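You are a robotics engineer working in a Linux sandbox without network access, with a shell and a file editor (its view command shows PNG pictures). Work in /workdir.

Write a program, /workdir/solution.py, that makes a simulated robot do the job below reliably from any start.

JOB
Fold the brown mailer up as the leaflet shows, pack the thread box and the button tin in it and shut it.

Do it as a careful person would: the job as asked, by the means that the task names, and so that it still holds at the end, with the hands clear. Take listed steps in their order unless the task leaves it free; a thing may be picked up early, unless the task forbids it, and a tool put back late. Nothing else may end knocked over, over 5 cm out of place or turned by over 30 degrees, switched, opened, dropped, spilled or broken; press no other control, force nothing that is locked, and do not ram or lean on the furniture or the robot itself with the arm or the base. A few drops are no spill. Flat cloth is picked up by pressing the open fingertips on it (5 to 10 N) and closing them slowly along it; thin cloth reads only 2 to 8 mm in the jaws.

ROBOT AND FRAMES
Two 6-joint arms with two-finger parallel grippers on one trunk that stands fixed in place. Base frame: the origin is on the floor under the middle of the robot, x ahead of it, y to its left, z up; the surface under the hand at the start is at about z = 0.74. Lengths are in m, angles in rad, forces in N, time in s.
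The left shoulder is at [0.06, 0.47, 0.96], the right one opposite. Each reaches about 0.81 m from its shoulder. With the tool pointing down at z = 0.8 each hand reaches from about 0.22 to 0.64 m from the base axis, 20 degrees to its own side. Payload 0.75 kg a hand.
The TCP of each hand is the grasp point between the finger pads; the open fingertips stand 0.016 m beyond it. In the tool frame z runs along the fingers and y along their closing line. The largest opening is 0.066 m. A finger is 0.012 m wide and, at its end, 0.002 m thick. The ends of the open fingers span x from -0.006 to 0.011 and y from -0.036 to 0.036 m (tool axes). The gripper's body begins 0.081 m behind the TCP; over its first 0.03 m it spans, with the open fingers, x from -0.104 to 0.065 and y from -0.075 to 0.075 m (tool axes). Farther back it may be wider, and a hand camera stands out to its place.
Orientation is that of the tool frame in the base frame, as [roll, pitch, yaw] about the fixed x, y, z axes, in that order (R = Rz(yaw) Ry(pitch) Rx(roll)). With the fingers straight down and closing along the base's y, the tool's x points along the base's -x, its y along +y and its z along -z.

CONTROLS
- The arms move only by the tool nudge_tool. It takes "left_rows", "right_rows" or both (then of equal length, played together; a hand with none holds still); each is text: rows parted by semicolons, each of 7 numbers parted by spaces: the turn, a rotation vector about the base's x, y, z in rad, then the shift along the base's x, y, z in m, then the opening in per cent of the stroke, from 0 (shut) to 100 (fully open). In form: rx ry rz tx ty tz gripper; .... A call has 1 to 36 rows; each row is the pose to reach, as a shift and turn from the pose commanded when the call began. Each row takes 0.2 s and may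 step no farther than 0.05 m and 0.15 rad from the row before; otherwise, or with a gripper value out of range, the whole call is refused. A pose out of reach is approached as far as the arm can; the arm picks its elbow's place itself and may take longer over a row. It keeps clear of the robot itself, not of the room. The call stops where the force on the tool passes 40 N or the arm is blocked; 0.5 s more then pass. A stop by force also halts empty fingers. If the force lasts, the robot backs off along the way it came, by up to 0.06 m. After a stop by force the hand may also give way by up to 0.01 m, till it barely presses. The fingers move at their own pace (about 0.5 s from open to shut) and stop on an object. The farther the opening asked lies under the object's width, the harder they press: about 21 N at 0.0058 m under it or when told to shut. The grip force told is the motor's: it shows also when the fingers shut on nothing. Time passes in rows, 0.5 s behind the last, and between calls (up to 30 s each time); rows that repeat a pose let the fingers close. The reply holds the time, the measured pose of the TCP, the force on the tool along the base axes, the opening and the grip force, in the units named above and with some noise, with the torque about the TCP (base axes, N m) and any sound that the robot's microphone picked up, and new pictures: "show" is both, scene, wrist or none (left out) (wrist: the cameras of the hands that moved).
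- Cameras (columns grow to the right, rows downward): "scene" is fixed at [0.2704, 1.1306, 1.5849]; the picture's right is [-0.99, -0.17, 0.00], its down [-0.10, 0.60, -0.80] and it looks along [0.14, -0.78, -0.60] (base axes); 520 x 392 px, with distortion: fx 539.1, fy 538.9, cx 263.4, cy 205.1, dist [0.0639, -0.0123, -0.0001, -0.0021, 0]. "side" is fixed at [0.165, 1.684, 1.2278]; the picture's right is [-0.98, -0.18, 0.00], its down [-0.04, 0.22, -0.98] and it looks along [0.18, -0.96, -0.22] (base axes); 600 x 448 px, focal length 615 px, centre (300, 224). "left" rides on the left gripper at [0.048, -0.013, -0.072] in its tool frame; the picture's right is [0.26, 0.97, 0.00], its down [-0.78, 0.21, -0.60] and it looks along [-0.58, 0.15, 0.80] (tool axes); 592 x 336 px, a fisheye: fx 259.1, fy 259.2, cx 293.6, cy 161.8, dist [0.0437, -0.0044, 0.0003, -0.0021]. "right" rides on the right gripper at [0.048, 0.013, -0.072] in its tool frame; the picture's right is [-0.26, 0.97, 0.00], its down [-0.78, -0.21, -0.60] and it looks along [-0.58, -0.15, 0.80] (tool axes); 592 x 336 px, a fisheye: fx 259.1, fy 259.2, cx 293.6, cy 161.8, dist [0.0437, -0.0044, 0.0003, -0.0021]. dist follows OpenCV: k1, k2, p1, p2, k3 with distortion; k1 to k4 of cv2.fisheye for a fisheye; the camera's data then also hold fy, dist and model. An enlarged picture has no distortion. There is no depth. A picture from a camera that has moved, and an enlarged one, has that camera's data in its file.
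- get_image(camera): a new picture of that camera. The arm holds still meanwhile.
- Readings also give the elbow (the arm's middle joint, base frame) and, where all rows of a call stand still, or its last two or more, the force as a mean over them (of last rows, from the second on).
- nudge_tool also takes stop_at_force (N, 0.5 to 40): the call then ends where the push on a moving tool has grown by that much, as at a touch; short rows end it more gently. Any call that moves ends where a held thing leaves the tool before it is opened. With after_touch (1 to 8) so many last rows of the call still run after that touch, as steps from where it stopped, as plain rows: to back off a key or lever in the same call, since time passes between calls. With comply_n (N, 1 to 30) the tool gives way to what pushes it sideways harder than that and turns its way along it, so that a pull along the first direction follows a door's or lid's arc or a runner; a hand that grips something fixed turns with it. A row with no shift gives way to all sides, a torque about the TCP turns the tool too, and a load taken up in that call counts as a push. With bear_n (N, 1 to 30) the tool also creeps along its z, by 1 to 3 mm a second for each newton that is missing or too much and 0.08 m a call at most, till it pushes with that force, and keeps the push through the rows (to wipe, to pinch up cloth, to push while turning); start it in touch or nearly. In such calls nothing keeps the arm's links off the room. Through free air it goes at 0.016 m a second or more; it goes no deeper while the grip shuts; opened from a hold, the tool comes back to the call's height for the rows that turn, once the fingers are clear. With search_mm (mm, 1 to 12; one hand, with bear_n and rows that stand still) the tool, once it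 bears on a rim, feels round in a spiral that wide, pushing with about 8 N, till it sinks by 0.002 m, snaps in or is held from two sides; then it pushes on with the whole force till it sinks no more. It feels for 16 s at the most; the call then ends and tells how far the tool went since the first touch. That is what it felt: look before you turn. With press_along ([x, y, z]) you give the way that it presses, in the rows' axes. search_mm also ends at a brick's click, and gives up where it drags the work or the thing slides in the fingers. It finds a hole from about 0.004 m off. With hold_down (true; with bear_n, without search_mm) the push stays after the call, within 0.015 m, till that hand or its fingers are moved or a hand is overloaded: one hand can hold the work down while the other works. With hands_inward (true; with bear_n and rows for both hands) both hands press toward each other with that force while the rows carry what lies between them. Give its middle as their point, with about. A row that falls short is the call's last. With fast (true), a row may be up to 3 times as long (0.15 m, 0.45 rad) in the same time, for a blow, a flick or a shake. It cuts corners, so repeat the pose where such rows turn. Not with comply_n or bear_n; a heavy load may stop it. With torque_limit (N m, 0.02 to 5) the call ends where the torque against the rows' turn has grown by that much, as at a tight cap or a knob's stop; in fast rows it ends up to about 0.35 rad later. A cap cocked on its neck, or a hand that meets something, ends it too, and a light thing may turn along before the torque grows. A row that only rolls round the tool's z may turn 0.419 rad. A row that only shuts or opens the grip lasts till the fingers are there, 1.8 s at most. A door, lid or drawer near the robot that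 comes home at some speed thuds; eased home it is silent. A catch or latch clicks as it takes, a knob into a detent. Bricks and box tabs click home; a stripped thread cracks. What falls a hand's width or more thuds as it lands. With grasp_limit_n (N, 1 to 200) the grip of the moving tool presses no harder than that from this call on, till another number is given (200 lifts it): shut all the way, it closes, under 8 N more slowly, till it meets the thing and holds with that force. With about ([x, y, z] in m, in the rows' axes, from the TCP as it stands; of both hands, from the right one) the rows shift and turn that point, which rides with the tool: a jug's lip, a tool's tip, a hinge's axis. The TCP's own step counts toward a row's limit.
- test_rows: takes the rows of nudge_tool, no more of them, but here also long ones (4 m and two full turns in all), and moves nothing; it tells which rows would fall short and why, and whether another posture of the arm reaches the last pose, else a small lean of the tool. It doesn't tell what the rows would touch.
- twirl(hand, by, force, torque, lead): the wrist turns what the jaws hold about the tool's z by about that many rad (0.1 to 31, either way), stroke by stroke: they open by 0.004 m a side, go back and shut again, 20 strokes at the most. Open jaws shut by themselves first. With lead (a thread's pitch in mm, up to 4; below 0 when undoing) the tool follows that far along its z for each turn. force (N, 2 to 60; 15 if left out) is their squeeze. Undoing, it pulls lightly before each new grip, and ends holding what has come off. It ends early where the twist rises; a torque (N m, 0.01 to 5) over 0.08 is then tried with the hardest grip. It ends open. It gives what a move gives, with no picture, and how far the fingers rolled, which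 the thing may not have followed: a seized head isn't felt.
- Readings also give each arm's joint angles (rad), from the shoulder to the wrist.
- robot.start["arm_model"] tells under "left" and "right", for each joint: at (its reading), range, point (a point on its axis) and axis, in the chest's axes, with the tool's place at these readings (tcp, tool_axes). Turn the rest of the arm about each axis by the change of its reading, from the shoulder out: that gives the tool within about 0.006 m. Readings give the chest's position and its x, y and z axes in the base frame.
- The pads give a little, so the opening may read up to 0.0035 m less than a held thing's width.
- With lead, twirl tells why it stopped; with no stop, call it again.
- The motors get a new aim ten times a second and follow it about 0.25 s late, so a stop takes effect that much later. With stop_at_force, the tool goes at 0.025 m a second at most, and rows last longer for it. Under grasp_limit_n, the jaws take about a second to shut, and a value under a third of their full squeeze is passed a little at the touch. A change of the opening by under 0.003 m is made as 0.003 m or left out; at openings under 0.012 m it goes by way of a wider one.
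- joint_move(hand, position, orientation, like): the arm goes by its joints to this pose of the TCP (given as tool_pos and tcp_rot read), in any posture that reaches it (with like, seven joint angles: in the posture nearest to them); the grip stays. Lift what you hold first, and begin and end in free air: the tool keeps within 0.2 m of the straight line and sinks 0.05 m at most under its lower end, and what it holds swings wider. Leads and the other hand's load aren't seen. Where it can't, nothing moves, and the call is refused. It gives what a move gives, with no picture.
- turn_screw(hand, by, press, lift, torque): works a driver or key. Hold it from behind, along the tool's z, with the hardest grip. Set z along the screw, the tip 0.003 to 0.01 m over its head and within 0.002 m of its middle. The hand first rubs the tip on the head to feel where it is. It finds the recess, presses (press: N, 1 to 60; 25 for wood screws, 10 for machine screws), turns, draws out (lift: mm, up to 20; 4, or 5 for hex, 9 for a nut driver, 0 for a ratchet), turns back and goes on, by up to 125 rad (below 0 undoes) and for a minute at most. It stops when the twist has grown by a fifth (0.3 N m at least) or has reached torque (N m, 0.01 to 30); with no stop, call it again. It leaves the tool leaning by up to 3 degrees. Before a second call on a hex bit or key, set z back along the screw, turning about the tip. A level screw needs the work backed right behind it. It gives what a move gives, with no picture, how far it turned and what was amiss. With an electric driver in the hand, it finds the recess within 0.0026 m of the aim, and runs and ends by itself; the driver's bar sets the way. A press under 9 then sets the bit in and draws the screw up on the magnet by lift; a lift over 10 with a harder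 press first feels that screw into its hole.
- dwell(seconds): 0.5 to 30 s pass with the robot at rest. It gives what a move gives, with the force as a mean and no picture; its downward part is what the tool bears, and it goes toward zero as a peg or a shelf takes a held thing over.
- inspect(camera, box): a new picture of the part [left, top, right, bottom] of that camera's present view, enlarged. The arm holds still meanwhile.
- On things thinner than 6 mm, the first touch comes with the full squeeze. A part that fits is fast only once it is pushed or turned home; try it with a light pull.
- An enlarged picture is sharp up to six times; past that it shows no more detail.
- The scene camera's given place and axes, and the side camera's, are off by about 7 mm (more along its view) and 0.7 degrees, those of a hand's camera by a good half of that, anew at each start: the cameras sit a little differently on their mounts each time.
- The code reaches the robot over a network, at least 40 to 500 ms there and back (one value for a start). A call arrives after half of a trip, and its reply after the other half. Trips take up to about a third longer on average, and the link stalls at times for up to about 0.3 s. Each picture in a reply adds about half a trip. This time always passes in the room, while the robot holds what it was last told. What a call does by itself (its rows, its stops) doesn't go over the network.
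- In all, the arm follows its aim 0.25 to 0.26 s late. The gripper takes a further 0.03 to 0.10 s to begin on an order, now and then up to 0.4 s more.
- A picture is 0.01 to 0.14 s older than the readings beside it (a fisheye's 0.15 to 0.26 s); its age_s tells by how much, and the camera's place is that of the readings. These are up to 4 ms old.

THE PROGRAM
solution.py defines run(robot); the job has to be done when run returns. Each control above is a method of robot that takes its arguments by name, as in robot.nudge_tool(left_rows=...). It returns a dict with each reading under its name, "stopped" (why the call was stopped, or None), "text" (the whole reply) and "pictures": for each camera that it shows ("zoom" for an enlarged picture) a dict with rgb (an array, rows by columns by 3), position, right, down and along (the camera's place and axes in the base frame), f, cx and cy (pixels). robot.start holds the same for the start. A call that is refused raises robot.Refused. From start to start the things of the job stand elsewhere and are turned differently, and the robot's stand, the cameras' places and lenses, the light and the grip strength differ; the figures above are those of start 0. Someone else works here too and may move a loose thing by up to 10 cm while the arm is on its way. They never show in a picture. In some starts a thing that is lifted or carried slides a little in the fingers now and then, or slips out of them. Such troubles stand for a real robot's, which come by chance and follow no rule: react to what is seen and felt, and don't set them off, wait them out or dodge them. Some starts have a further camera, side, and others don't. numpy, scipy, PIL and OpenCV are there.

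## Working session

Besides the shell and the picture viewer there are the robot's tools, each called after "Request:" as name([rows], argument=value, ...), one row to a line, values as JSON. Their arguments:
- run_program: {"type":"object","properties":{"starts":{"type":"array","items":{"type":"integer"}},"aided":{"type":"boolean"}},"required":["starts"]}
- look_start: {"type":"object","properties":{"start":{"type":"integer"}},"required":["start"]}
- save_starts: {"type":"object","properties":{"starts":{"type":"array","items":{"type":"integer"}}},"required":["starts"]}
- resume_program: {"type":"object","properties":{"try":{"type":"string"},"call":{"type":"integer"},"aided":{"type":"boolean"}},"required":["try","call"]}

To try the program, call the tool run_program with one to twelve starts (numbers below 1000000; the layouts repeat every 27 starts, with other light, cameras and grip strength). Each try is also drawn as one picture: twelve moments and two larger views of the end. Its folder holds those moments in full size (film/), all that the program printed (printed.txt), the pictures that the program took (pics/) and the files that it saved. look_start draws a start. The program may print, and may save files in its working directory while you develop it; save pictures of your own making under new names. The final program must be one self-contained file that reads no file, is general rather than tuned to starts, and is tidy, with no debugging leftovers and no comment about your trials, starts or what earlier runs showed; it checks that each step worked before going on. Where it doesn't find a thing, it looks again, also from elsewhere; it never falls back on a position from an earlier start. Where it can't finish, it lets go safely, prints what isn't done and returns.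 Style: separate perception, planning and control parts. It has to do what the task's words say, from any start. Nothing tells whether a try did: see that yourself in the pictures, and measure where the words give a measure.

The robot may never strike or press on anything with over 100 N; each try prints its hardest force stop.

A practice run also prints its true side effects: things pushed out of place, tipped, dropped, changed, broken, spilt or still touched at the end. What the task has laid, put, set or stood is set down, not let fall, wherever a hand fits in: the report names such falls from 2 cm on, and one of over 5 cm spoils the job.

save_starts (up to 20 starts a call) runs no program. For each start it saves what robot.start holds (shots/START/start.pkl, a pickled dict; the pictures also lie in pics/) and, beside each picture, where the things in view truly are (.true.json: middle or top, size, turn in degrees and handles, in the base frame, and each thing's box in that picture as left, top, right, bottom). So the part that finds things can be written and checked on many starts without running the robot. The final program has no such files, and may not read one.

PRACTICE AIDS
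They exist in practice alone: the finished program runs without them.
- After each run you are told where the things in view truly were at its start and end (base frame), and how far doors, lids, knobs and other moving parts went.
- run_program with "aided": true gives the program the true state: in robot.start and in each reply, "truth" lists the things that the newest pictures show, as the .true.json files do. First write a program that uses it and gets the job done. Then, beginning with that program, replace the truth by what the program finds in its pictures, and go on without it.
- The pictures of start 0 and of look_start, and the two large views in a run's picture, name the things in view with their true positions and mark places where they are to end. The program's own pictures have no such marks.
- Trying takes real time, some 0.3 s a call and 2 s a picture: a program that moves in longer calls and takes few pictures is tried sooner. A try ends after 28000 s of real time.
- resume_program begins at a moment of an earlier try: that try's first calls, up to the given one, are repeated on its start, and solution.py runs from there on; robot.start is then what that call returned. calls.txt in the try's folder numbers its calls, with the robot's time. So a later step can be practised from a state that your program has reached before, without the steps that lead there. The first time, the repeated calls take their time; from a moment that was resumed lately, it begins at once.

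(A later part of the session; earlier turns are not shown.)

```bash
cd /workdir && ls && wc -l src/*.py && cat exp.py
```

```text
a1.txt
a2.txt
an1.py
an2.py
an3.py
att.py
blank.py
build.py
cal1.pkl
dev.py
dry.py
e1.py
e2.py
exp.py
exp_back.py
fing.py
geo.py
kin.py
lay.py
lg.py
lib0.py
load.py
pics
runs
sheet.py
shots
sim.py
solution.py
src
start0
t.py
tools.py
trk.py
v
   92 src/a_geometry.py
  220 src/b_models.py
  193 src/c_perception.py
   88 src/d_planning.py
  219 src/e_control.py
  257 src/f_job.py
 1069 total
def experiment(job):
    A=job.arms; L,R=A.left,A.right; M=job.mailer
    job.lift_off(R); job.park(R)
    job.hold_floor(L); truth(job); true_frame(job)
    job.raise_side(R); truth(job); M.angles.update({'right outer':48,'right top':3,'right inner':7})
    job.park(R)
    d=np.array([.355,.095,M.frame[2,3]])-M.frame[:3,3]
    L.push+=4.5*unit(d); A.move(L,shifted(L.goal,d),speed=.05); M.frame=shifted(M.frame,d); A.press(L,13,1); truth(job); true_frame(job)
    checkpoint(job,'rup')
    job.roll_side(R); snap(job)
    checkpoint(job,'rside')
```

```bash
cd /workdir && cat src/f_job.py
```

```text
# ---------------------------------------------------------------- the job

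class Job:
    def __init__(self, robot):
        self.arms = Arms(robot)
        self.mailer = None

    def travel(self, hand, tip):
        self.arms.travel(hand, tip, self.mailer)

    def park(self, hand):
        self.travel(hand, rest_pose(hand))

    def survey(self):
        arms = self.arms
        pictures = [Picture(arms.robot.start["pictures"][name]) for name in ("scene", "left", "right")]
        frame, _ = search_blank(pictures, (0.35, 0.1), 0.25, np.radians(np.arange(-60, 61, 4)))
        for hand, picture in zip(arms.hands.values(), pictures[1:]):
            found = find_mount(picture, hand.mount)
            hand.seen_mount, hand.mount_weight = found
            hand.mount = hand.seen_mount
            arms.anchor(hand)
        arms.play({hand: hand.swing([hand.joints_for(rest_pose(hand))]) for hand in arms.hands.values()})
        self.mailer = Mailer(frame)
        views = []
        for hand in arms.hands.values():
            for tip in survey_poses(hand, frame):
                self.travel(hand, tip)
                picture = arms.look(hand.side)
                yaw = rotvec(frame[:3, :3])[2]
                near, score = search_blank([picture], frame[:2, 3], 0.05, yaw + np.radians(np.arange(-9, 10, 3)))
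                fit = fit_blank(picture, near)
                if fit is not None:
                    views.append((hand.side, hand.joints.copy(), 0, *fit))
            self.park(hand)
        (frame,), misses = calibrate(arms.hands, views, [frame])
        print(frame[:3, 3] * 1000, np.degrees(rotvec(frame[:3, :3])), misses)
        self.mailer = Mailer(frame)
        for name in arms.fixed:
            picture = arms.look(name)
            near, _ = search_blank([picture], frame[:2, 3], 0.04, rotvec(frame[:3, :3])[2] + np.radians([-2, 0, 2]))
            fit = fit_blank(picture, near)
            if fit is not None:
                arms.fixed[name] = inverse(picture.told) @ frame @ fit[0]

    def locate_blank(self, hand, reach=0.05):
        frame, picture = self.mailer.frame, self.arms.look(hand.side)
        near, _ = search_blank([picture], frame[:2, 3], reach, rotvec(frame[:3, :3])[2] + np.radians(np.arange(-12, 13, 3)))
        seen = picture.frame @ inverse(fit_blank(picture, near)[0])
        self.mailer.frame = flat_pose(*seen[:2, 3], rotvec(seen[:3, :3])[2], frame[2, 3])

    def touch_down(self, hand, holds, force, places=()):
        """Bear on the flat card with the shut fingers, in the easiest of the holds (spot, lean, spin),
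        which must also suit the mailer's other `places`."""
        def way(hold, mailer):
            over = mailer.tool((*hold[0], 12), *hold[1:])
            return [shifted(drawn_back(over, 0.04), 0.03 * UP), over, shifted(over, -9 * MM * UP)]

        mailers = [self.mailer, *map(Mailer, places)]
        high, over, down = way(easiest(holds, lambda hold: min(ease(hand, way(hold, m)) for m in mailers)), self.mailer)
        hand.grip = 0.0
        self.travel(hand, high)
        self.arms.move(hand, over)
        self.arms.settle(hand)
        self.arms.move(hand, down, speed=0.02)
        self.arms.press(hand, force)

    def lift_off(self, *hands):
        for hand in hands:
            hand.push = np.zeros(3)
        ways = {hand: [shifted(hand.goal, 15 * MM * UP), shifted(drawn_back(hand.goal, 0.04), 0.039 * UP)] for hand in hands}
        self.arms.play({hand: hand.line(way[:1], 0.04) for hand, way in ways.items()})
        self.arms.play({hand: hand.line(way[1:]) for hand, way in ways.items()})

    def drag_blank(self, shift):
        """Slide the flat blank along the table under a fingertip."""
        arms, hand, mailer = self.arms, self.arms.left, self.mailer
        holds = [((35, v), lean, 0) for v in (0, 40) for lean in ((0, 0), (10, 0), (0, 15))]
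        self.touch_down(hand, holds, 10, [shifted(mailer.frame, shift)])
        hand.push += 4.5 * unit(shift)
        arms.move(hand, shifted(hand.goal, shift), speed=0.05)
        mailer.frame = shifted(mailer.frame, shift)
        self.lift_off(hand)

    def raise_flap(self, hand, name, along, span, spin, tilt=(0, 0), angle=45):
        """Raise a flat flap by its edge: one finger closes on the edge, `span` mm from the crease,
        the other bears on the card behind the crease, and the hand turns about that one."""
        arms, mailer, panel = self.arms, self.mailer, PANELS[name]
        near = int(np.sign(attitude(spin=spin)[:, 1] @ panel.outward))
        corner = 5 * MM * np.sin(np.radians(np.linalg.norm(tilt)))
        edge = panel.pivot + MM * (along * np.abs(panel.axis) + span * panel.outward) + UP * (corner - CARD / 2)

        def tool(finger, spot, turn):
            rotation = rot(panel.axis * np.radians(turn)) @ attitude(tilt, spin)
            return mailer.frame @ pose(rotation, spot) @ pose(position=(0, -finger * hand.width / 2, 0))

        def fingertip(finger):
            return apply(inverse(mailer.frame) @ hand.tip, [0, finger * hand.width / 2, 0])

        hand.grip = 100.0
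        self.travel(hand, tool(near, edge + MM * (7 * panel.outward + 50 * UP), -4))
        arms.move(hand, tool(near, edge + MM * (7 * panel.outward + 8 * UP), -4), speed=0.06)
        arms.settle(hand)
        arms.move(hand, tool(near, edge + MM * (7 * panel.outward - 2 * UP), -4), speed=0.02)
        lean, inward = -2.4, -2.5 * mailer.frame[:3, :3] @ panel.outward
        spot = edge + (7 * MM - OPENING) * panel.outward
        spot[2] = fingertip(near)[2] + CARD
        for _ in range(4):
            hand.aim = hand.joints_for(tool(-near, spot, lean))
            arms.press(hand, 13, -near, inward)
            spot[2] = fingertip(-near)[2]
            step = (spot - fingertip(near))[2]
            if 2.3 * MM < step < 3.3 * MM:
                break
            lean -= np.degrees((2.9 * MM - step) / OPENING)
        arms.set_grip(hand, (span - 6) * MM, grasp_limit_n=5)
        fing(self, hand, 'closed')
        for rock in (0.7, 0):
            arms.play({hand: [hand.joints_for(tool(-near, spot, lean + rock))] * 2})
        arms.move(hand, tool(-near, spot, lean + 8), speed=0.015)
        arms.move(hand, tool(-near, spot, angle), speed=0.025)
        fing(self, hand, 'up'); truth(self)
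        held = hand.width > (span - 4.5) * MM
        hand.push = np.zeros(3)
        arms.move(hand, tool(-near, spot + MM * (4 * panel.outward + 15 * UP), angle), speed=0.06)
        hand.grip = 100.0
        arms.move(hand, tool(-near, spot + MM * (12 * panel.outward + 55 * UP), 0))
        return held

    def place_mailer(self, hand, target):
        """Take the front wall by its faces and slide the mailer to a place."""
        arms, mailer = self.arms, self.mailer
        wall = panel_frames(mailer.angles)["front"]

        def way(grasp, frame):
            v, lean, spin = grasp
            spot = apply(wall, np.array([-92, v, 0]) * MM) / MM
            return [Mailer(frame).tool(spot + rise * UP, lean, spin) for rise in (45, 0)]

        side = SIDES[hand.side]
        grasps = [(35 * side, (0, lean * side), -90 * side) for lean in (0, 15, 30, 40)]
        grasp = easiest(grasps, lambda g: ease(hand, way(g, mailer.frame) + way(g, target)[::-1]))
        hand.grip = 40.0
        self.travel(hand, way(grasp, mailer.frame)[0])
        arms.settle(hand)
        arms.move(hand, way(grasp, mailer.frame)[1], speed=0.06)
        arms.set_grip(hand, 0, grasp_limit_n=10)
        fing(self, hand, 'pinch'); truth(self)
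        held = shifted(way(grasp, target)[1], UP * (hand.tip - hand.goal)[2, 3])
        arms.move(hand, held, speed=0.05)
        arms.settle(hand)
        fing(self, hand, 'moved'); truth(self)
        mailer.frame = target
        arms.set_grip(hand, 0.026)
        arms.move(hand, way(grasp, target)[0])


    def fold_ear(self, hand, end):
        """Push an ear round with the shut fingers, far past the right angle at which it is to rest."""
        arms, mailer, side = self.arms, self.mailer, SIDES[hand.side]
        name, sense = f"{hand.side} {end} ear", 1 if end == "back" else -1
        lean, spin = EAR_ATTITUDES[name]

        def beside(angle, radius=35, gap=3):
            ear = panel_frames({**mailer.angles, name: angle})[name]
            return mailer.tool(apply(ear, np.array([sense * 73.5, side * (84.8 + radius), -gap]) * MM) / MM, lean, spin)

        hand.grip = 0.0
        self.travel(hand, beside(0, 75, 25))
        arms.move(hand, beside(0, 40, 22))
        arms.settle(hand)
        arms.move(hand, *map(beside, range(0, 91, 30)), speed=0.06)
        fing(self, hand, 90); snap(self, ('side',))
        arms.move(hand, *map(beside, (120, 145, 172)), speed=0.06)
        fing(self, hand, 172); snap(self)
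        arms.robot.dwell(seconds=2)
        arms.move(hand, beside(145), beside(115), beside(85), beside(75, 38, 10))
        arms.move(hand, drawn_back(hand.goal, 0.06))
        mailer.angles[name] = 90

    def raise_side(self, hand):
        """Slip one open finger under the inner wall's raised edge and swing the side upright."""
        arms, mailer, side = self.arms, self.mailer, SIDES[hand.side]

        def finger(radius, angle, drop=0):
            spot = (-10, side * (88.2 + radius * np.cos(np.radians(angle))), radius * np.sin(np.radians(angle)) - drop)
            return mailer.tool(spot, (0, 42 * side), 0, 33.3 * side)

        hand.grip = 100.0
        self.travel(hand, finger(145, 14))
        arms.move(hand, finger(133, 2), speed=0.06)
        arms.settle(hand)
        arms.move(hand, finger(131, 0, 1), finger(116, 0, 1), speed=0.03)
        fing(self, hand, 'in'); truth(self)
        arms.move(hand, finger(112, 6), finger(105, 15), finger(98, 30), finger(95, 50), speed=0.06)
        pass
        arms.move(hand, finger(92, 75), finger(88, 96), speed=0.08)
        fing(self, hand, 'up'); truth(self)
        arms.robot.dwell(seconds=3)
        arms.move(hand, finger(92, 80), finger(110, 55), finger(150, 40))

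    def hold_floor(self, hand):
        """Straddle the hand's own side of the mailer and bear on the floor with the inner finger."""
        arms, side = self.arms, SIDES[hand.side]
        high, over, down = (self.mailer.tool((-15, 52 * side, z), (0, -3.5 * side), -180 * side, 33.3 * side) for z in (80, 12, 2))
        hand.grip = 100.0
        self.travel(hand, high)
        arms.move(hand, over)
        arms.settle(hand)
        arms.move(hand, down, speed=0.02)
        arms.press(hand, 13, side)

    def roll_side(self, hand):
        """Push a raised side over its ears, straddle it and squeeze its two walls together."""
        arms, mailer, side = self.arms, self.mailer, SIDES[hand.side]

        def finger(v, z, lean, width):
            return mailer.tool((-8, side * v, z), (0, lean * side), -180 * side, side * width / 2)

        def follow(*way, **options):
            arms.move(hand, *(finger(*stop) for stop in way), widths=[stop[3] * MM for stop in way], **options)
            fing(self, hand, way[-1][:2]); snap(self, ('side',), .11)

        hand.grip = 56 / 0.66
        self.travel(hand, finger(195, 78, 25, 56))
        follow((130, 85, 25, 56), (90, 92, 25, 56), (66, 97, 25, 56), (54, 94, 25, 56), speed=0.07)
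        follow((44, 78, 25, 55), (44, 61, 25, 52), speed=0.04)
        follow((46, 45, 20, 47), speed=0.03)
        follow((55.5, 31, 12, 36), speed=0.03)
        follow((66.6, 24, 5, 24), speed=0.03)
        follow((79.7, 21, -2, 10), speed=0.03)
        arms.set_grip(hand, 0, grasp_limit_n=15)
        fing(self, hand, 'sq'); snap(self, ('side',), .11)
        arms.set_grip(hand, 0.03)
        arms.move(hand, finger(80, 90, 0, 10))
        mailer.angles.update({f"{hand.side} {panel}": 90 for panel in ("outer", "top", "inner")})

    def erect_walls(self):
        """Folding the ears leans the front and the back wall outward: nudge them upright again."""
        arms, hand, mailer = self.arms, self.arms.left, self.mailer
        hand.grip = 0.0
        front = [mailer.tool((u, 50, z), (0, 10), -90) for u, z in ((-95, 85), (-95, 42), (-56, 44), (-80, 44), (-80, 85))]
        self.travel(hand, front[0])
        arms.move(hand, *front[1:3], speed=0.07)
        truth(self)
        arms.move(hand, *front[3:])
        back = [mailer.tool(spot, (lean, 42), 0) for *spot, lean in (
            (25, 150, 135, -10), (25, 112, 112, -10), (86, 112, 108, 0), (80, 160, 135, 5),
            (130, 150, 110, 20), (115, 60, 76, 24), (53, 60, 78, 20), (90, 60, 78, 20), (90, 150, 130, 20))]
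        self.travel(hand, back[0])
        arms.move(hand, *back[1:3])
        truth(self)
        arms.move(hand, *back[3:6])
        arms.move(hand, back[6], speed=0.06)
        truth(self)
        arms.move(hand, *back[7:])
        mailer.angles.update({"front": 82, "back": 82, "left wing": 5})
```

```bash
cd /workdir && cat src/e_control.py src/b_models.py
```

```text
# ---------------------------------------------------------------- control

FRICTION = np.array([3, 13, 11, 6, 8, 8]) * 1e-3  # how far each joint trails its command, rad
STIFFNESS = np.array([45, 265, 227, 10.4, 37, 10.4])  # N m a radian
MOST_TRIM = np.array([0.08, 0.03, 0.03, 0.2, 0.08, 0.08])  # as much as some 10 N at the fingertips need
ROW_TIME = 0.2


def step_length(a, b):
    """The step between two poses, as a part of the longest that a row may take."""
    return max(np.linalg.norm((b - a)[:3, 3]) / 0.048, np.linalg.norm(rotvec(b[:3, :3] @ a[:3, :3].T)) / 0.145)


def short_steps(commands, steps):
    """The steps (for each hand a pose and a grip), with the too long ones split."""
    out = []
    for step in steps:
        parts = int(max(step_length(commands[hand], step[hand][0]) for hand in step)) + 1
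        out += [{hand: (between(commands[hand], goal, (i + 1) / parts), grip) for hand, (goal, grip) in step.items()}
                for i in range(parts)]
        commands = {hand: goal for hand, (goal, _) in step.items()}
    return out


class Hand:
    """One arm. Poses given to it are true poses of the point between the fingertips."""

    def __init__(self, side, start):
        self.side = side
        self.kinematics = Kinematics(start, side)
        self.offsets, self.trim, self.heading = np.zeros(6), np.zeros(6), np.zeros(6)
        self.push, self.pushing_finger = np.zeros(3), 0
        self.read(start)
        self.aim, self.grip = self.joints.copy(), 100.0
        self.told_mount = inverse(self.kinematics.forward(self.joints)) @ Picture(start["pictures"][side]).told
        self.mount = self.seen_mount = self.told_mount
        self.mount_weight = np.diag(1 / MOUNT_SPREAD)
        self.command = self.kinematics.forward(self.joints + self.sag(self.joints))

    def read(self, reply):
        self.joints = np.array(reply[f"{self.side}_joint angles"])[Kinematics.JOINTS]
        self.width = reply[f"{self.side}_gripper_width"]
        self.force = np.array(reply[f"{self.side}_ft_force"])

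    def tip_at(self, joints):
        return self.kinematics.forward(joints + self.offsets) @ pose(position=TIP)

    def joints_for(self, tip):
        joints = self.kinematics.solve(tip @ pose(position=-TIP))
        return None if joints is None else joints - self.offsets

    def margin(self, tip):
        return self.kinematics.margin(self.joints_for(tip))

    @property
    def tip(self):
        return self.tip_at(self.joints)

    @property
    def goal(self):
        return self.tip_at(self.aim)

    @property
    def camera(self):
        return self.kinematics.forward(self.joints + self.offsets) @ self.mount

    def sag(self, joints):
        """What to add to the joints' command against their sagging under the arm's weight."""
        upper, fore = np.sin(joints[1] + self.kinematics.crook), np.sin(joints[1] + joints[2])
        return -np.array([0, 0.012 * upper + 0.009 * fore, 0.007 * fore, 0, 0, 0])

    def strain(self, joints):
        """What to add to the joints' command so that the pushing finger exerts its push."""
        lever = self.kinematics.forward(joints)[:3, :3] @ (TIP + [0, self.pushing_finger * self.width / 2, 0])
        return self.kinematics.jacobian(joints).T @ np.r_[self.push, np.cross(lever, self.push)] / STIFFNESS

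    def command_for(self, joints):
        """Take `joints` as the next aim; the pose to command for it, leading each joint by its friction."""
        self.heading = np.clip(self.heading + (joints - self.aim) / (0.03 if self.push.any() else 0.003), -1, 1)
        self.aim = joints
        return self.kinematics.forward(joints + self.sag(joints) + self.strain(joints) + self.trim + FRICTION * self.heading)

    def rows(self, steps):
        """The text of one call's rows, from pairs of a pose to command and a grip."""
        begin, self.command = self.command, steps[-1][0]
        rows = [(*rotvec(c[:3, :3] @ begin[:3, :3].T), *(c - begin)[:3, 3], grip) for c, grip in steps]
        return ";".join(" ".join(f"{x:.6f}" for x in row) for row in rows)

    def halted(self):
        """A stop has made the measured pose the commanded one."""
        self.aim, self.command = self.joints.copy(), self.kinematics.forward(self.joints)
        self.trim, self.push = np.zeros(6), np.zeros(3)

    def correct(self, bearing=None, gain=0.8):
        """Trim the command by what the hand misses of its aim, except along the direction it bears on."""
        miss = self.aim - self.joints
        if bearing is not None:
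            tip, goal = self.tip, self.goal
            level = self.joints_for(shifted(goal, bearing * (bearing @ (tip - goal)[:3, 3])))
            miss = miss if level is None else level - self.joints
        overshot = (miss * self.heading < 0) & (np.abs(miss) > 0.002)
        self.heading = np.where(overshot, -np.sign(self.heading), self.heading)
        self.trim = np.clip(self.trim + gain * miss * np.where(overshot, 0.5, 1), -MOST_TRIM, MOST_TRIM)

    def row_counts(self, tips, speed):
        counts = []
        for a, b in zip([self.goal, *tips], tips):
            turn = np.linalg.norm(rotvec(b[:3, :3] @ a[:3, :3].T))
            way = max(np.linalg.norm((b - a)[:3, 3]), turn * 0.1)
            counts.append(max(1, int(np.ceil(max(way / (speed * ROW_TIME), turn / 0.1) - 0.01))))
        return counts

    def line(self, tips, speed=0.1):
        """Joint angles, row by row, along straight lines through the poses."""
        rows = [self.joints_for(between(a, b, (k + 1) / count))
                for a, b, count in zip([self.goal, *tips], tips, self.row_counts(tips, speed)) for k in range(count)]
        if min(self.kinematics.margin(joints) for joints in rows) < 0:
            raise Failure(f"the {self.side} hand cannot reach {np.round(tips[-1][:3, 3], 3)}")
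        return rows

    def swing(self, postures):
        """Joint angles, row by row, on the joints' direct ways through the postures."""
        rows = []
        for a, b in zip([self.aim] + postures, postures):
            rates = [self.kinematics.jacobian(joints) @ (b - a) for joints in np.linspace(a, b, 5)]
            count = int(max(max(np.linalg.norm(r[:3]) / 0.033, np.linalg.norm(r[3:]) / 0.11) for r in rates)) + 1
            rows += list(np.linspace(a, b, count + 1)[1:])
        return rows


class Arms:
    """Both arms and the cameras."""

    def __init__(self, robot):
        self.robot = robot
        self.hands = {side: Hand(side, robot.start) for side in SIDES}
        self.left, self.right = self.hands["left"], self.hands["right"]
        self.fixed = {name: np.eye(4) for name in ("scene", "side") if name in robot.start["pictures"]}
        self.reply = None

    def take(self, reply):
        self.reply = reply
        for hand in self.hands.values():
            hand.read(reply)

    def anchor(self, hand):
        """Make the commanded pose known by giving it outright."""
        hand.command = hand.command_for(hand.aim)
        self.take(self.robot.joint_move(hand=hand.side, position=hand.command[:3, 3].tolist(),
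                                        orientation=Rotation.from_matrix(hand.command[:3, :3]).as_euler("xyz").tolist(),
                                        like=np.insert(hand.aim, 2, 0.0).tolist()))

    def play(self, paths, grips=None, **options):
        """Run rows of joint angles; `paths` maps hands to their rows, `grips` gives a grip for each row."""
        steps = []
        for k in range(max(len(path) for path in paths.values())):
            for hand in paths if grips is not None else ():
                hand.grip = grips[k]
            steps.append({hand: (hand.command_for(path[min(k, len(path) - 1)]), hand.grip) for hand, path in paths.items()})
        while steps:
            steps = short_steps({hand: hand.command for hand in paths}, steps)
            rows = {f"{hand.side}_rows": hand.rows([step[hand] for step in steps[:36]]) for hand in paths}
            self.take(self.robot.nudge_tool(**rows, **options))
            stopped, done = self.reply["stopped"] or "", 36
            if "left the tool" in stopped and "grasp_limit_n" not in options:
                done = int(stopped.split("row ")[1].split()[0])
                for hand in paths:
                    hand.command = hand.kinematics.forward(hand.joints)
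                steps = steps + steps[-1:]
            elif stopped or "out of reach" in self.reply["text"]:
                for hand in paths:
                    hand.halted()
                raise Stopped(stopped or "a hand could not follow its way")
            steps = steps[done:]

    def move(self, hand, *tips, speed=0.1, widths=None, **options):
        """Go along straight lines through the poses, with the fingers `widths` apart at them."""
        grips = None
        if widths is not None:
            ends = np.cumsum([0, *hand.row_counts(tips, speed)])
            grips = np.interp(np.arange(ends[-1]) + 1, ends, [hand.grip, *(100 * np.array(widths) / OPENING)]).clip(0, 100)
        self.play({hand: hand.line(tips, speed)}, grips, **options)

    def other(self, hand):
        return self.right if hand is self.left else self.left

    def travel(self, hand, tip, mailer):
        """Go to a pose through free air."""
        hand.trim, hand.push = np.zeros(6), np.zeros(3)
        self.play({hand: hand.swing(plan_travel(hand, tip, mailer, self.other(hand)))})

    def set_grip(self, hand, width, **options):
        hand.grip = float(np.clip(100 * width / OPENING, 0, 100))
        self.play({hand: [hand.aim] * 3}, **options)

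    def settle(self, hand, tolerance=2 * MM):
        """In free air, trim the command until the hand is where it is aimed."""
        for _ in range(2):
            if np.linalg.norm((hand.tip - hand.goal)[:3, 3]) < tolerance:
                break
            hand.correct()
            self.play({hand: [hand.aim]})

    def press(self, hand, force, finger=0, aside=0):
        """Bear down where the hand stands with about that force, and push with the vector `aside`."""
        hand.push, hand.pushing_finger = aside - UP * force, finger
        hand.heading = np.clip(hand.strain(hand.aim) / FRICTION, -1, 1)
        self.play({hand: [hand.aim] * 2})

    def look(self, name):
        picture = Picture(self.robot.get_image(camera=name)["pictures"][name])
        if name in self.hands:
            hand = self.hands[name]
            picture.frame = hand.camera
        else:
            picture.frame = picture.told @ self.fixed[name]
        return picture


# ---------------------------------------------------------------- models

CARD = 3 * MM
OPENING = 0.066
TIP = np.array([2.5, 0, 17]) * MM  # middle between the fingertips, in the tool frame


class Panel:
    """A stiff panel of the blank. The mailer's frame has its origin in the middle of the
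    floor panel, x toward the lid and y to the left; a positive angle folds a panel up."""

    def __init__(self, parent, pivot, outward, outline, creases):
        self.parent = parent
        self.pivot = np.append(pivot, 0) * MM
        self.outward = np.append(outward, 0).astype(float)
        self.axis = np.cross(self.outward, UP)
        self.outline = np.c_[outline, np.zeros(len(outline))] * MM
        self.creases = creases  # indices of the outline's sides that are no cut edges


def mailer_panels():
    def both(half):
        return half + [(x, -y) for x, y in half[::-1]]

    def across(half):
        return half + [(-x, y) for x, y in half[::-1]]

    panels = {
        "floor": Panel(None, (0, 0), (0, 0), both([(-51.5, 88.2), (51.5, 88.2)]), {0, 1, 2, 3}),
        "front": Panel("floor", (-51.5, 0), (-1, 0),
                       both([(-101, 3), (-104, 8), (-110.5, 10), (-110.5, 85.5), (-51.5, 85.5)]), {3, 4, 5}),
        "back": Panel("floor", (51.5, 0), (1, 0), both([(51.5, 85.5), (110.4, 85.5)]), {0, 1, 2, 3}),
        "lid": Panel("back", (110.4, 0), (1, 0), both([(110.4, 77.5), (210.2, 77.5)]), {0, 1, 2, 3}),
        "tuck": Panel("lid", (210.2, 0), (1, 0),
                      both([(210.2, 72.7), (241, 72.6), (249.5, 70.9), (256.4, 66), (261.2, 59), (262.9, 51)]), {11}),
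    }
    ear = [(55, 84.8), (55, 128.5), (58.5, 132), (93, 132), (107, 108), (108.5, 84.8)]
    wing = [(113.5, 76.8), (113.8, 83), (119.6, 97.3), (135, 112.8), (155, 126.6), (186, 126.6), (203.7, 76.8)]
    for side, s in SIDES.items():
        def add(name, parent, y, outline, creases):
            panels[f"{side} {name}"] = Panel(parent, (0, s * y), (0, s), [(a, s * b) for a, b in outline], creases)

        add("outer", "floor", 88.2, across([(53, 88.2), (53, 147.2)]), {1, 3})
        add("top", f"{side} outer", 147.2, across([(49, 147.2), (49, 154.2)]), {1, 3})
        add("inner", f"{side} top", 154.2, across([(49, 154.2), (46, 211.3), (10, 211.3), (10, 214.3)]), {2, 3, 4, 7})
        add("front ear", "front", 84.8, [(-a, b) for a, b in ear], {5})
        add("back ear", "back", 84.8, ear, {5})
        add("wing", "lid", 76.8, wing, {6})
    return panels


PANELS = mailer_panels()


def panel_frames(angles):
    """Where each panel's part of the flat blank has gone, for crease angles in degrees."""
    frames = {}
    for name, panel in PANELS.items():
        if panel.parent is None:
            frames[name] = np.eye(4)
        else:
            turn = turn_about(panel.pivot, panel.axis * np.radians(angles.get(name, 0.0)))
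            frames[name] = frames[panel.parent] @ turn
    return frames


def cut_edge_samples(spacing=4 * MM):
    """Points along the cut edges of the flat blank, their outward normals and their panels."""
    points, normals, names = [], [], []
    for name, panel in PANELS.items():
        ring = panel.outline
        sense = np.sign(np.cross(ring, np.roll(ring, -1, 0))[:, 2].sum())
        for i, (a, b) in enumerate(zip(ring, np.roll(ring, -1, 0))):
            count = int(np.linalg.norm(b - a) / spacing)
            if i in panel.creases or count < 2:
                continue
            points += [a + (b - a) * (k + 0.5) / count for k in range(count)]
            normals += [sense * np.cross(unit(b - a), UP)] * count
            names += [name] * count
    return np.array(points), np.array(normals), np.array(names)


def inside_outline(outline, points):
    x, y = points[..., 0, None], points[..., 1, None]
    (x0, y0), (x1, y1) = outline[:, :2].T, np.roll(outline, -1, 0)[:, :2].T
    crosses = ((y0 > y) != (y1 > y)) & (x < x0 + (y - y0) * (x1 - x0) / (y1 - y0 + 1e-15))
    return crosses.sum(-1) % 2 == 1


def panel_distance(name, frame, points):
    """Distance of points from a panel whose part of the flat blank has gone to `frame`."""
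    local, ring = apply(inverse(frame), points), PANELS[name].outline[:, :2]
    sides, offsets = np.roll(ring, -1, 0) - ring, local[:, None, :2] - ring
    along = np.clip((offsets * sides).sum(-1) / (sides ** 2).sum(-1), 0, 1)
    aside = np.linalg.norm(offsets - along[..., None] * sides, axis=-1).min(1) * ~inside_outline(ring, local)
    return np.hypot(aside, local[:, 2]) - CARD / 2


def blank_border():
    """Samples of the flat blank's outer border, on its upper face."""
    points, normals, _ = cut_edge_samples()
    free = ~np.any([inside_outline(p.outline, points + 5 * MM * normals) for p in PANELS.values()], axis=0)
    return points[free] + UP * CARD / 2, normals[free]


def finger_border():
    """Points and tangents of the open fingers' ends, as the hand's own camera sees them."""
    near, far, outer = np.array([[7.5, 33.3, 17.2], [-2.4, 33.3, 17.2], [7.5, 35.5, 17.2]]) * MM
    up_outer, up_far = np.array([0.208, 0.41, -1]), np.array([-0.348, 0.093, -1])
    rise, part = np.arange(3, 36, 2)[:, None] * MM, np.linspace(0.2, 0.8, 6)[:, None]
    points = np.vstack([outer + rise * up_outer, near + part * (far - near), far + rise * up_far])
    tangents = unit(np.vstack([0 * rise - up_outer, 0 * part + far - near, 0 * rise + up_far]))
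    mirror = np.array([1, -1, 1])
    return np.vstack([points, points * mirror]), np.vstack([tangents, -tangents * mirror])


def frustum(low, high):
    """A lattice through a solid between two rectangles, each (height behind the fingertips,
    least x, most x, least y, most y) in mm, in the axes of the tool."""
    def spread(a, b):
        return np.linspace(a, b, int(abs(b - a) / 18) + 2)

    points = []
    for height in spread(low[0], high[0]):
        _, x0, x1, y0, y1 = np.add(low, np.subtract(high, low) * (height - low[0]) / (high[0] - low[0]))
        points += [(x, y, -height) for x in spread(x0, x1) for y in spread(y0, y1)]
    return np.array(points) * MM


FINGER = np.vstack([frustum((0, -5, 5, 0, 2.5), (62, -28, 18, 6, 27)), frustum((70, -26, 16, 6, 27), (80, -23, 14, 6, 27))])
PALM = np.vstack([frustum((86, -30, 25, -76, 76), (116, -30, 25, -76, 76)), frustum((130, -37, 28, -26, 26), (225, -37, 28, -28, 28)),
                  frustum((113, -112, -64, -22, 22), (158, -102, -32, -22, 22)), frustum((80, 38, 64, -25, 25), (105, 25, 60, -25, 25))])


def hand_points(tip, width):
    finger = FINGER + [0, width / 2, 0]
    return apply(tip, np.vstack([finger, finger * [1, -1, 1], PALM]))


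def platform_distance(points):
    """Distance of points from the robot's own platform, which overhangs the table."""
    return np.hypot(np.maximum(points[:, 0] - 0.175, 0), np.maximum(points[:, 2] - 0.835, 0)).min()


class Mailer:
    """What is known of the mailer: its place and its creases' angles."""

    def __init__(self, frame):
        self.frame, self.angles = frame, {}

    def tool(self, point, lean=(0, 0), spin=0, finger=0.0):
        """A tool pose from a point in mm and an attitude in the mailer's frame; the point
        is that of the spot `finger` mm along the closing line from between the fingertips."""
        return self.frame @ pose(attitude(lean, spin), np.asarray(point, float) * MM) @ pose(position=(0, -finger * MM, 0))

    def distance(self, points):
        frames = panel_frames(self.angles)
        return np.min([panel_distance(name, self.frame @ frames[name], points) for name in PANELS], axis=0)


class Kinematics:
    """One arm's six joints. Poses are those of the TCP as the motors read it."""

    JOINTS = [0, 1, 3, 4, 5, 6]

    def __init__(self, start, side):
        model = start["arm_model"][side]
        axes, origin = np.array(start["chest axes"]), np.array(start["chest position"])
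        self.home = np.array(model["at"])[self.JOINTS]
        self.limits = np.array(model["range"])[self.JOINTS]
        self.points = np.array(model["point"])[self.JOINTS] @ axes + origin
        self.axes = unit(np.array(model["axis"])[self.JOINTS] @ axes)
        rotation = Rotation.from_matrix((np.array(model["tool_axes"]) @ axes).T).as_matrix()
        self.tool = pose(rotation, np.array(model["tcp"]) @ axes + origin)
        self.upright, self.points, self.axes = self.chain(np.zeros(6))
        self.tool, self.home = self.upright, np.zeros(6)
        self.shoulder, elbow, wrist = self.points[[1, 2, 4]]
        self.upper, self.fore = np.linalg.norm(elbow - self.shoulder), np.linalg.norm(wrist - elbow)
        self.crook = np.arctan2(*(elbow - self.shoulder)[[0, 2]])
        self.wrist = apply(inverse(self.upright), wrist)

    def chain(self, joints):
        frame, points, axes = np.eye(4), [], []
        for point, axis, angle in zip(self.points, self.axes, joints - self.home):
            points.append(apply(frame, point))
            axes.append(frame[:3, :3] @ axis)
            frame = frame @ turn_about(point, axis * angle)
        return frame @ self.tool, np.array(points), np.array(axes)

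    def forward(self, joints):
        return self.chain(joints)[0]

    def jacobian(self, joints):
        tool, points, axes = self.chain(joints)
        return np.vstack([np.cross(axes, tool[:3, 3] - points).T, axes.T])

    def solve(self, tool):
        """Joint angles for a pose, elbow up and wrist bent down; None if it is too far."""
        reach = apply(tool, self.wrist) - self.shoulder
        span = np.linalg.norm(reach)
        if not 0.1 < span < self.upper + self.fore - 2 * MM:
            return None
        azimuth, dip = np.arctan2(reach[1], reach[0]), np.arccos(reach[2] / span)
        upper = dip - np.arccos((self.upper ** 2 + span ** 2 - self.fore ** 2) / (2 * self.upper * span))
        fore = dip + np.arccos((self.fore ** 2 + span ** 2 - self.upper ** 2) / (2 * self.fore * span))
        rest = (rot(UP * azimuth) @ rot([0, fore, 0])).T @ tool[:3, :3] @ self.upright[:3, :3].T
        roll, bend = np.arctan2(rest[1, 2], rest[0, 2]), np.arccos(np.clip(rest[2, 2], -1, 1))
        spin = np.arctan2(rest[2, 1], -rest[2, 0])
        sense = np.sign(self.axes[:, 2])
        return np.array([sense[0] * azimuth, upper - self.crook, fore - upper + self.crook,
                         sense[3] * roll, bend, sense[5] * spin])

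    def margin(self, joints):
        """How far a posture is from the joints' ends and from a straight wrist or elbow."""
        if joints is None:
            return -1.0
        ends = min((joints - self.limits[:, 0]).min(), (self.limits[:, 1] - joints).min())
        return min(ends, joints[4] - 0.08, joints[2] - self.crook - 0.15)
```

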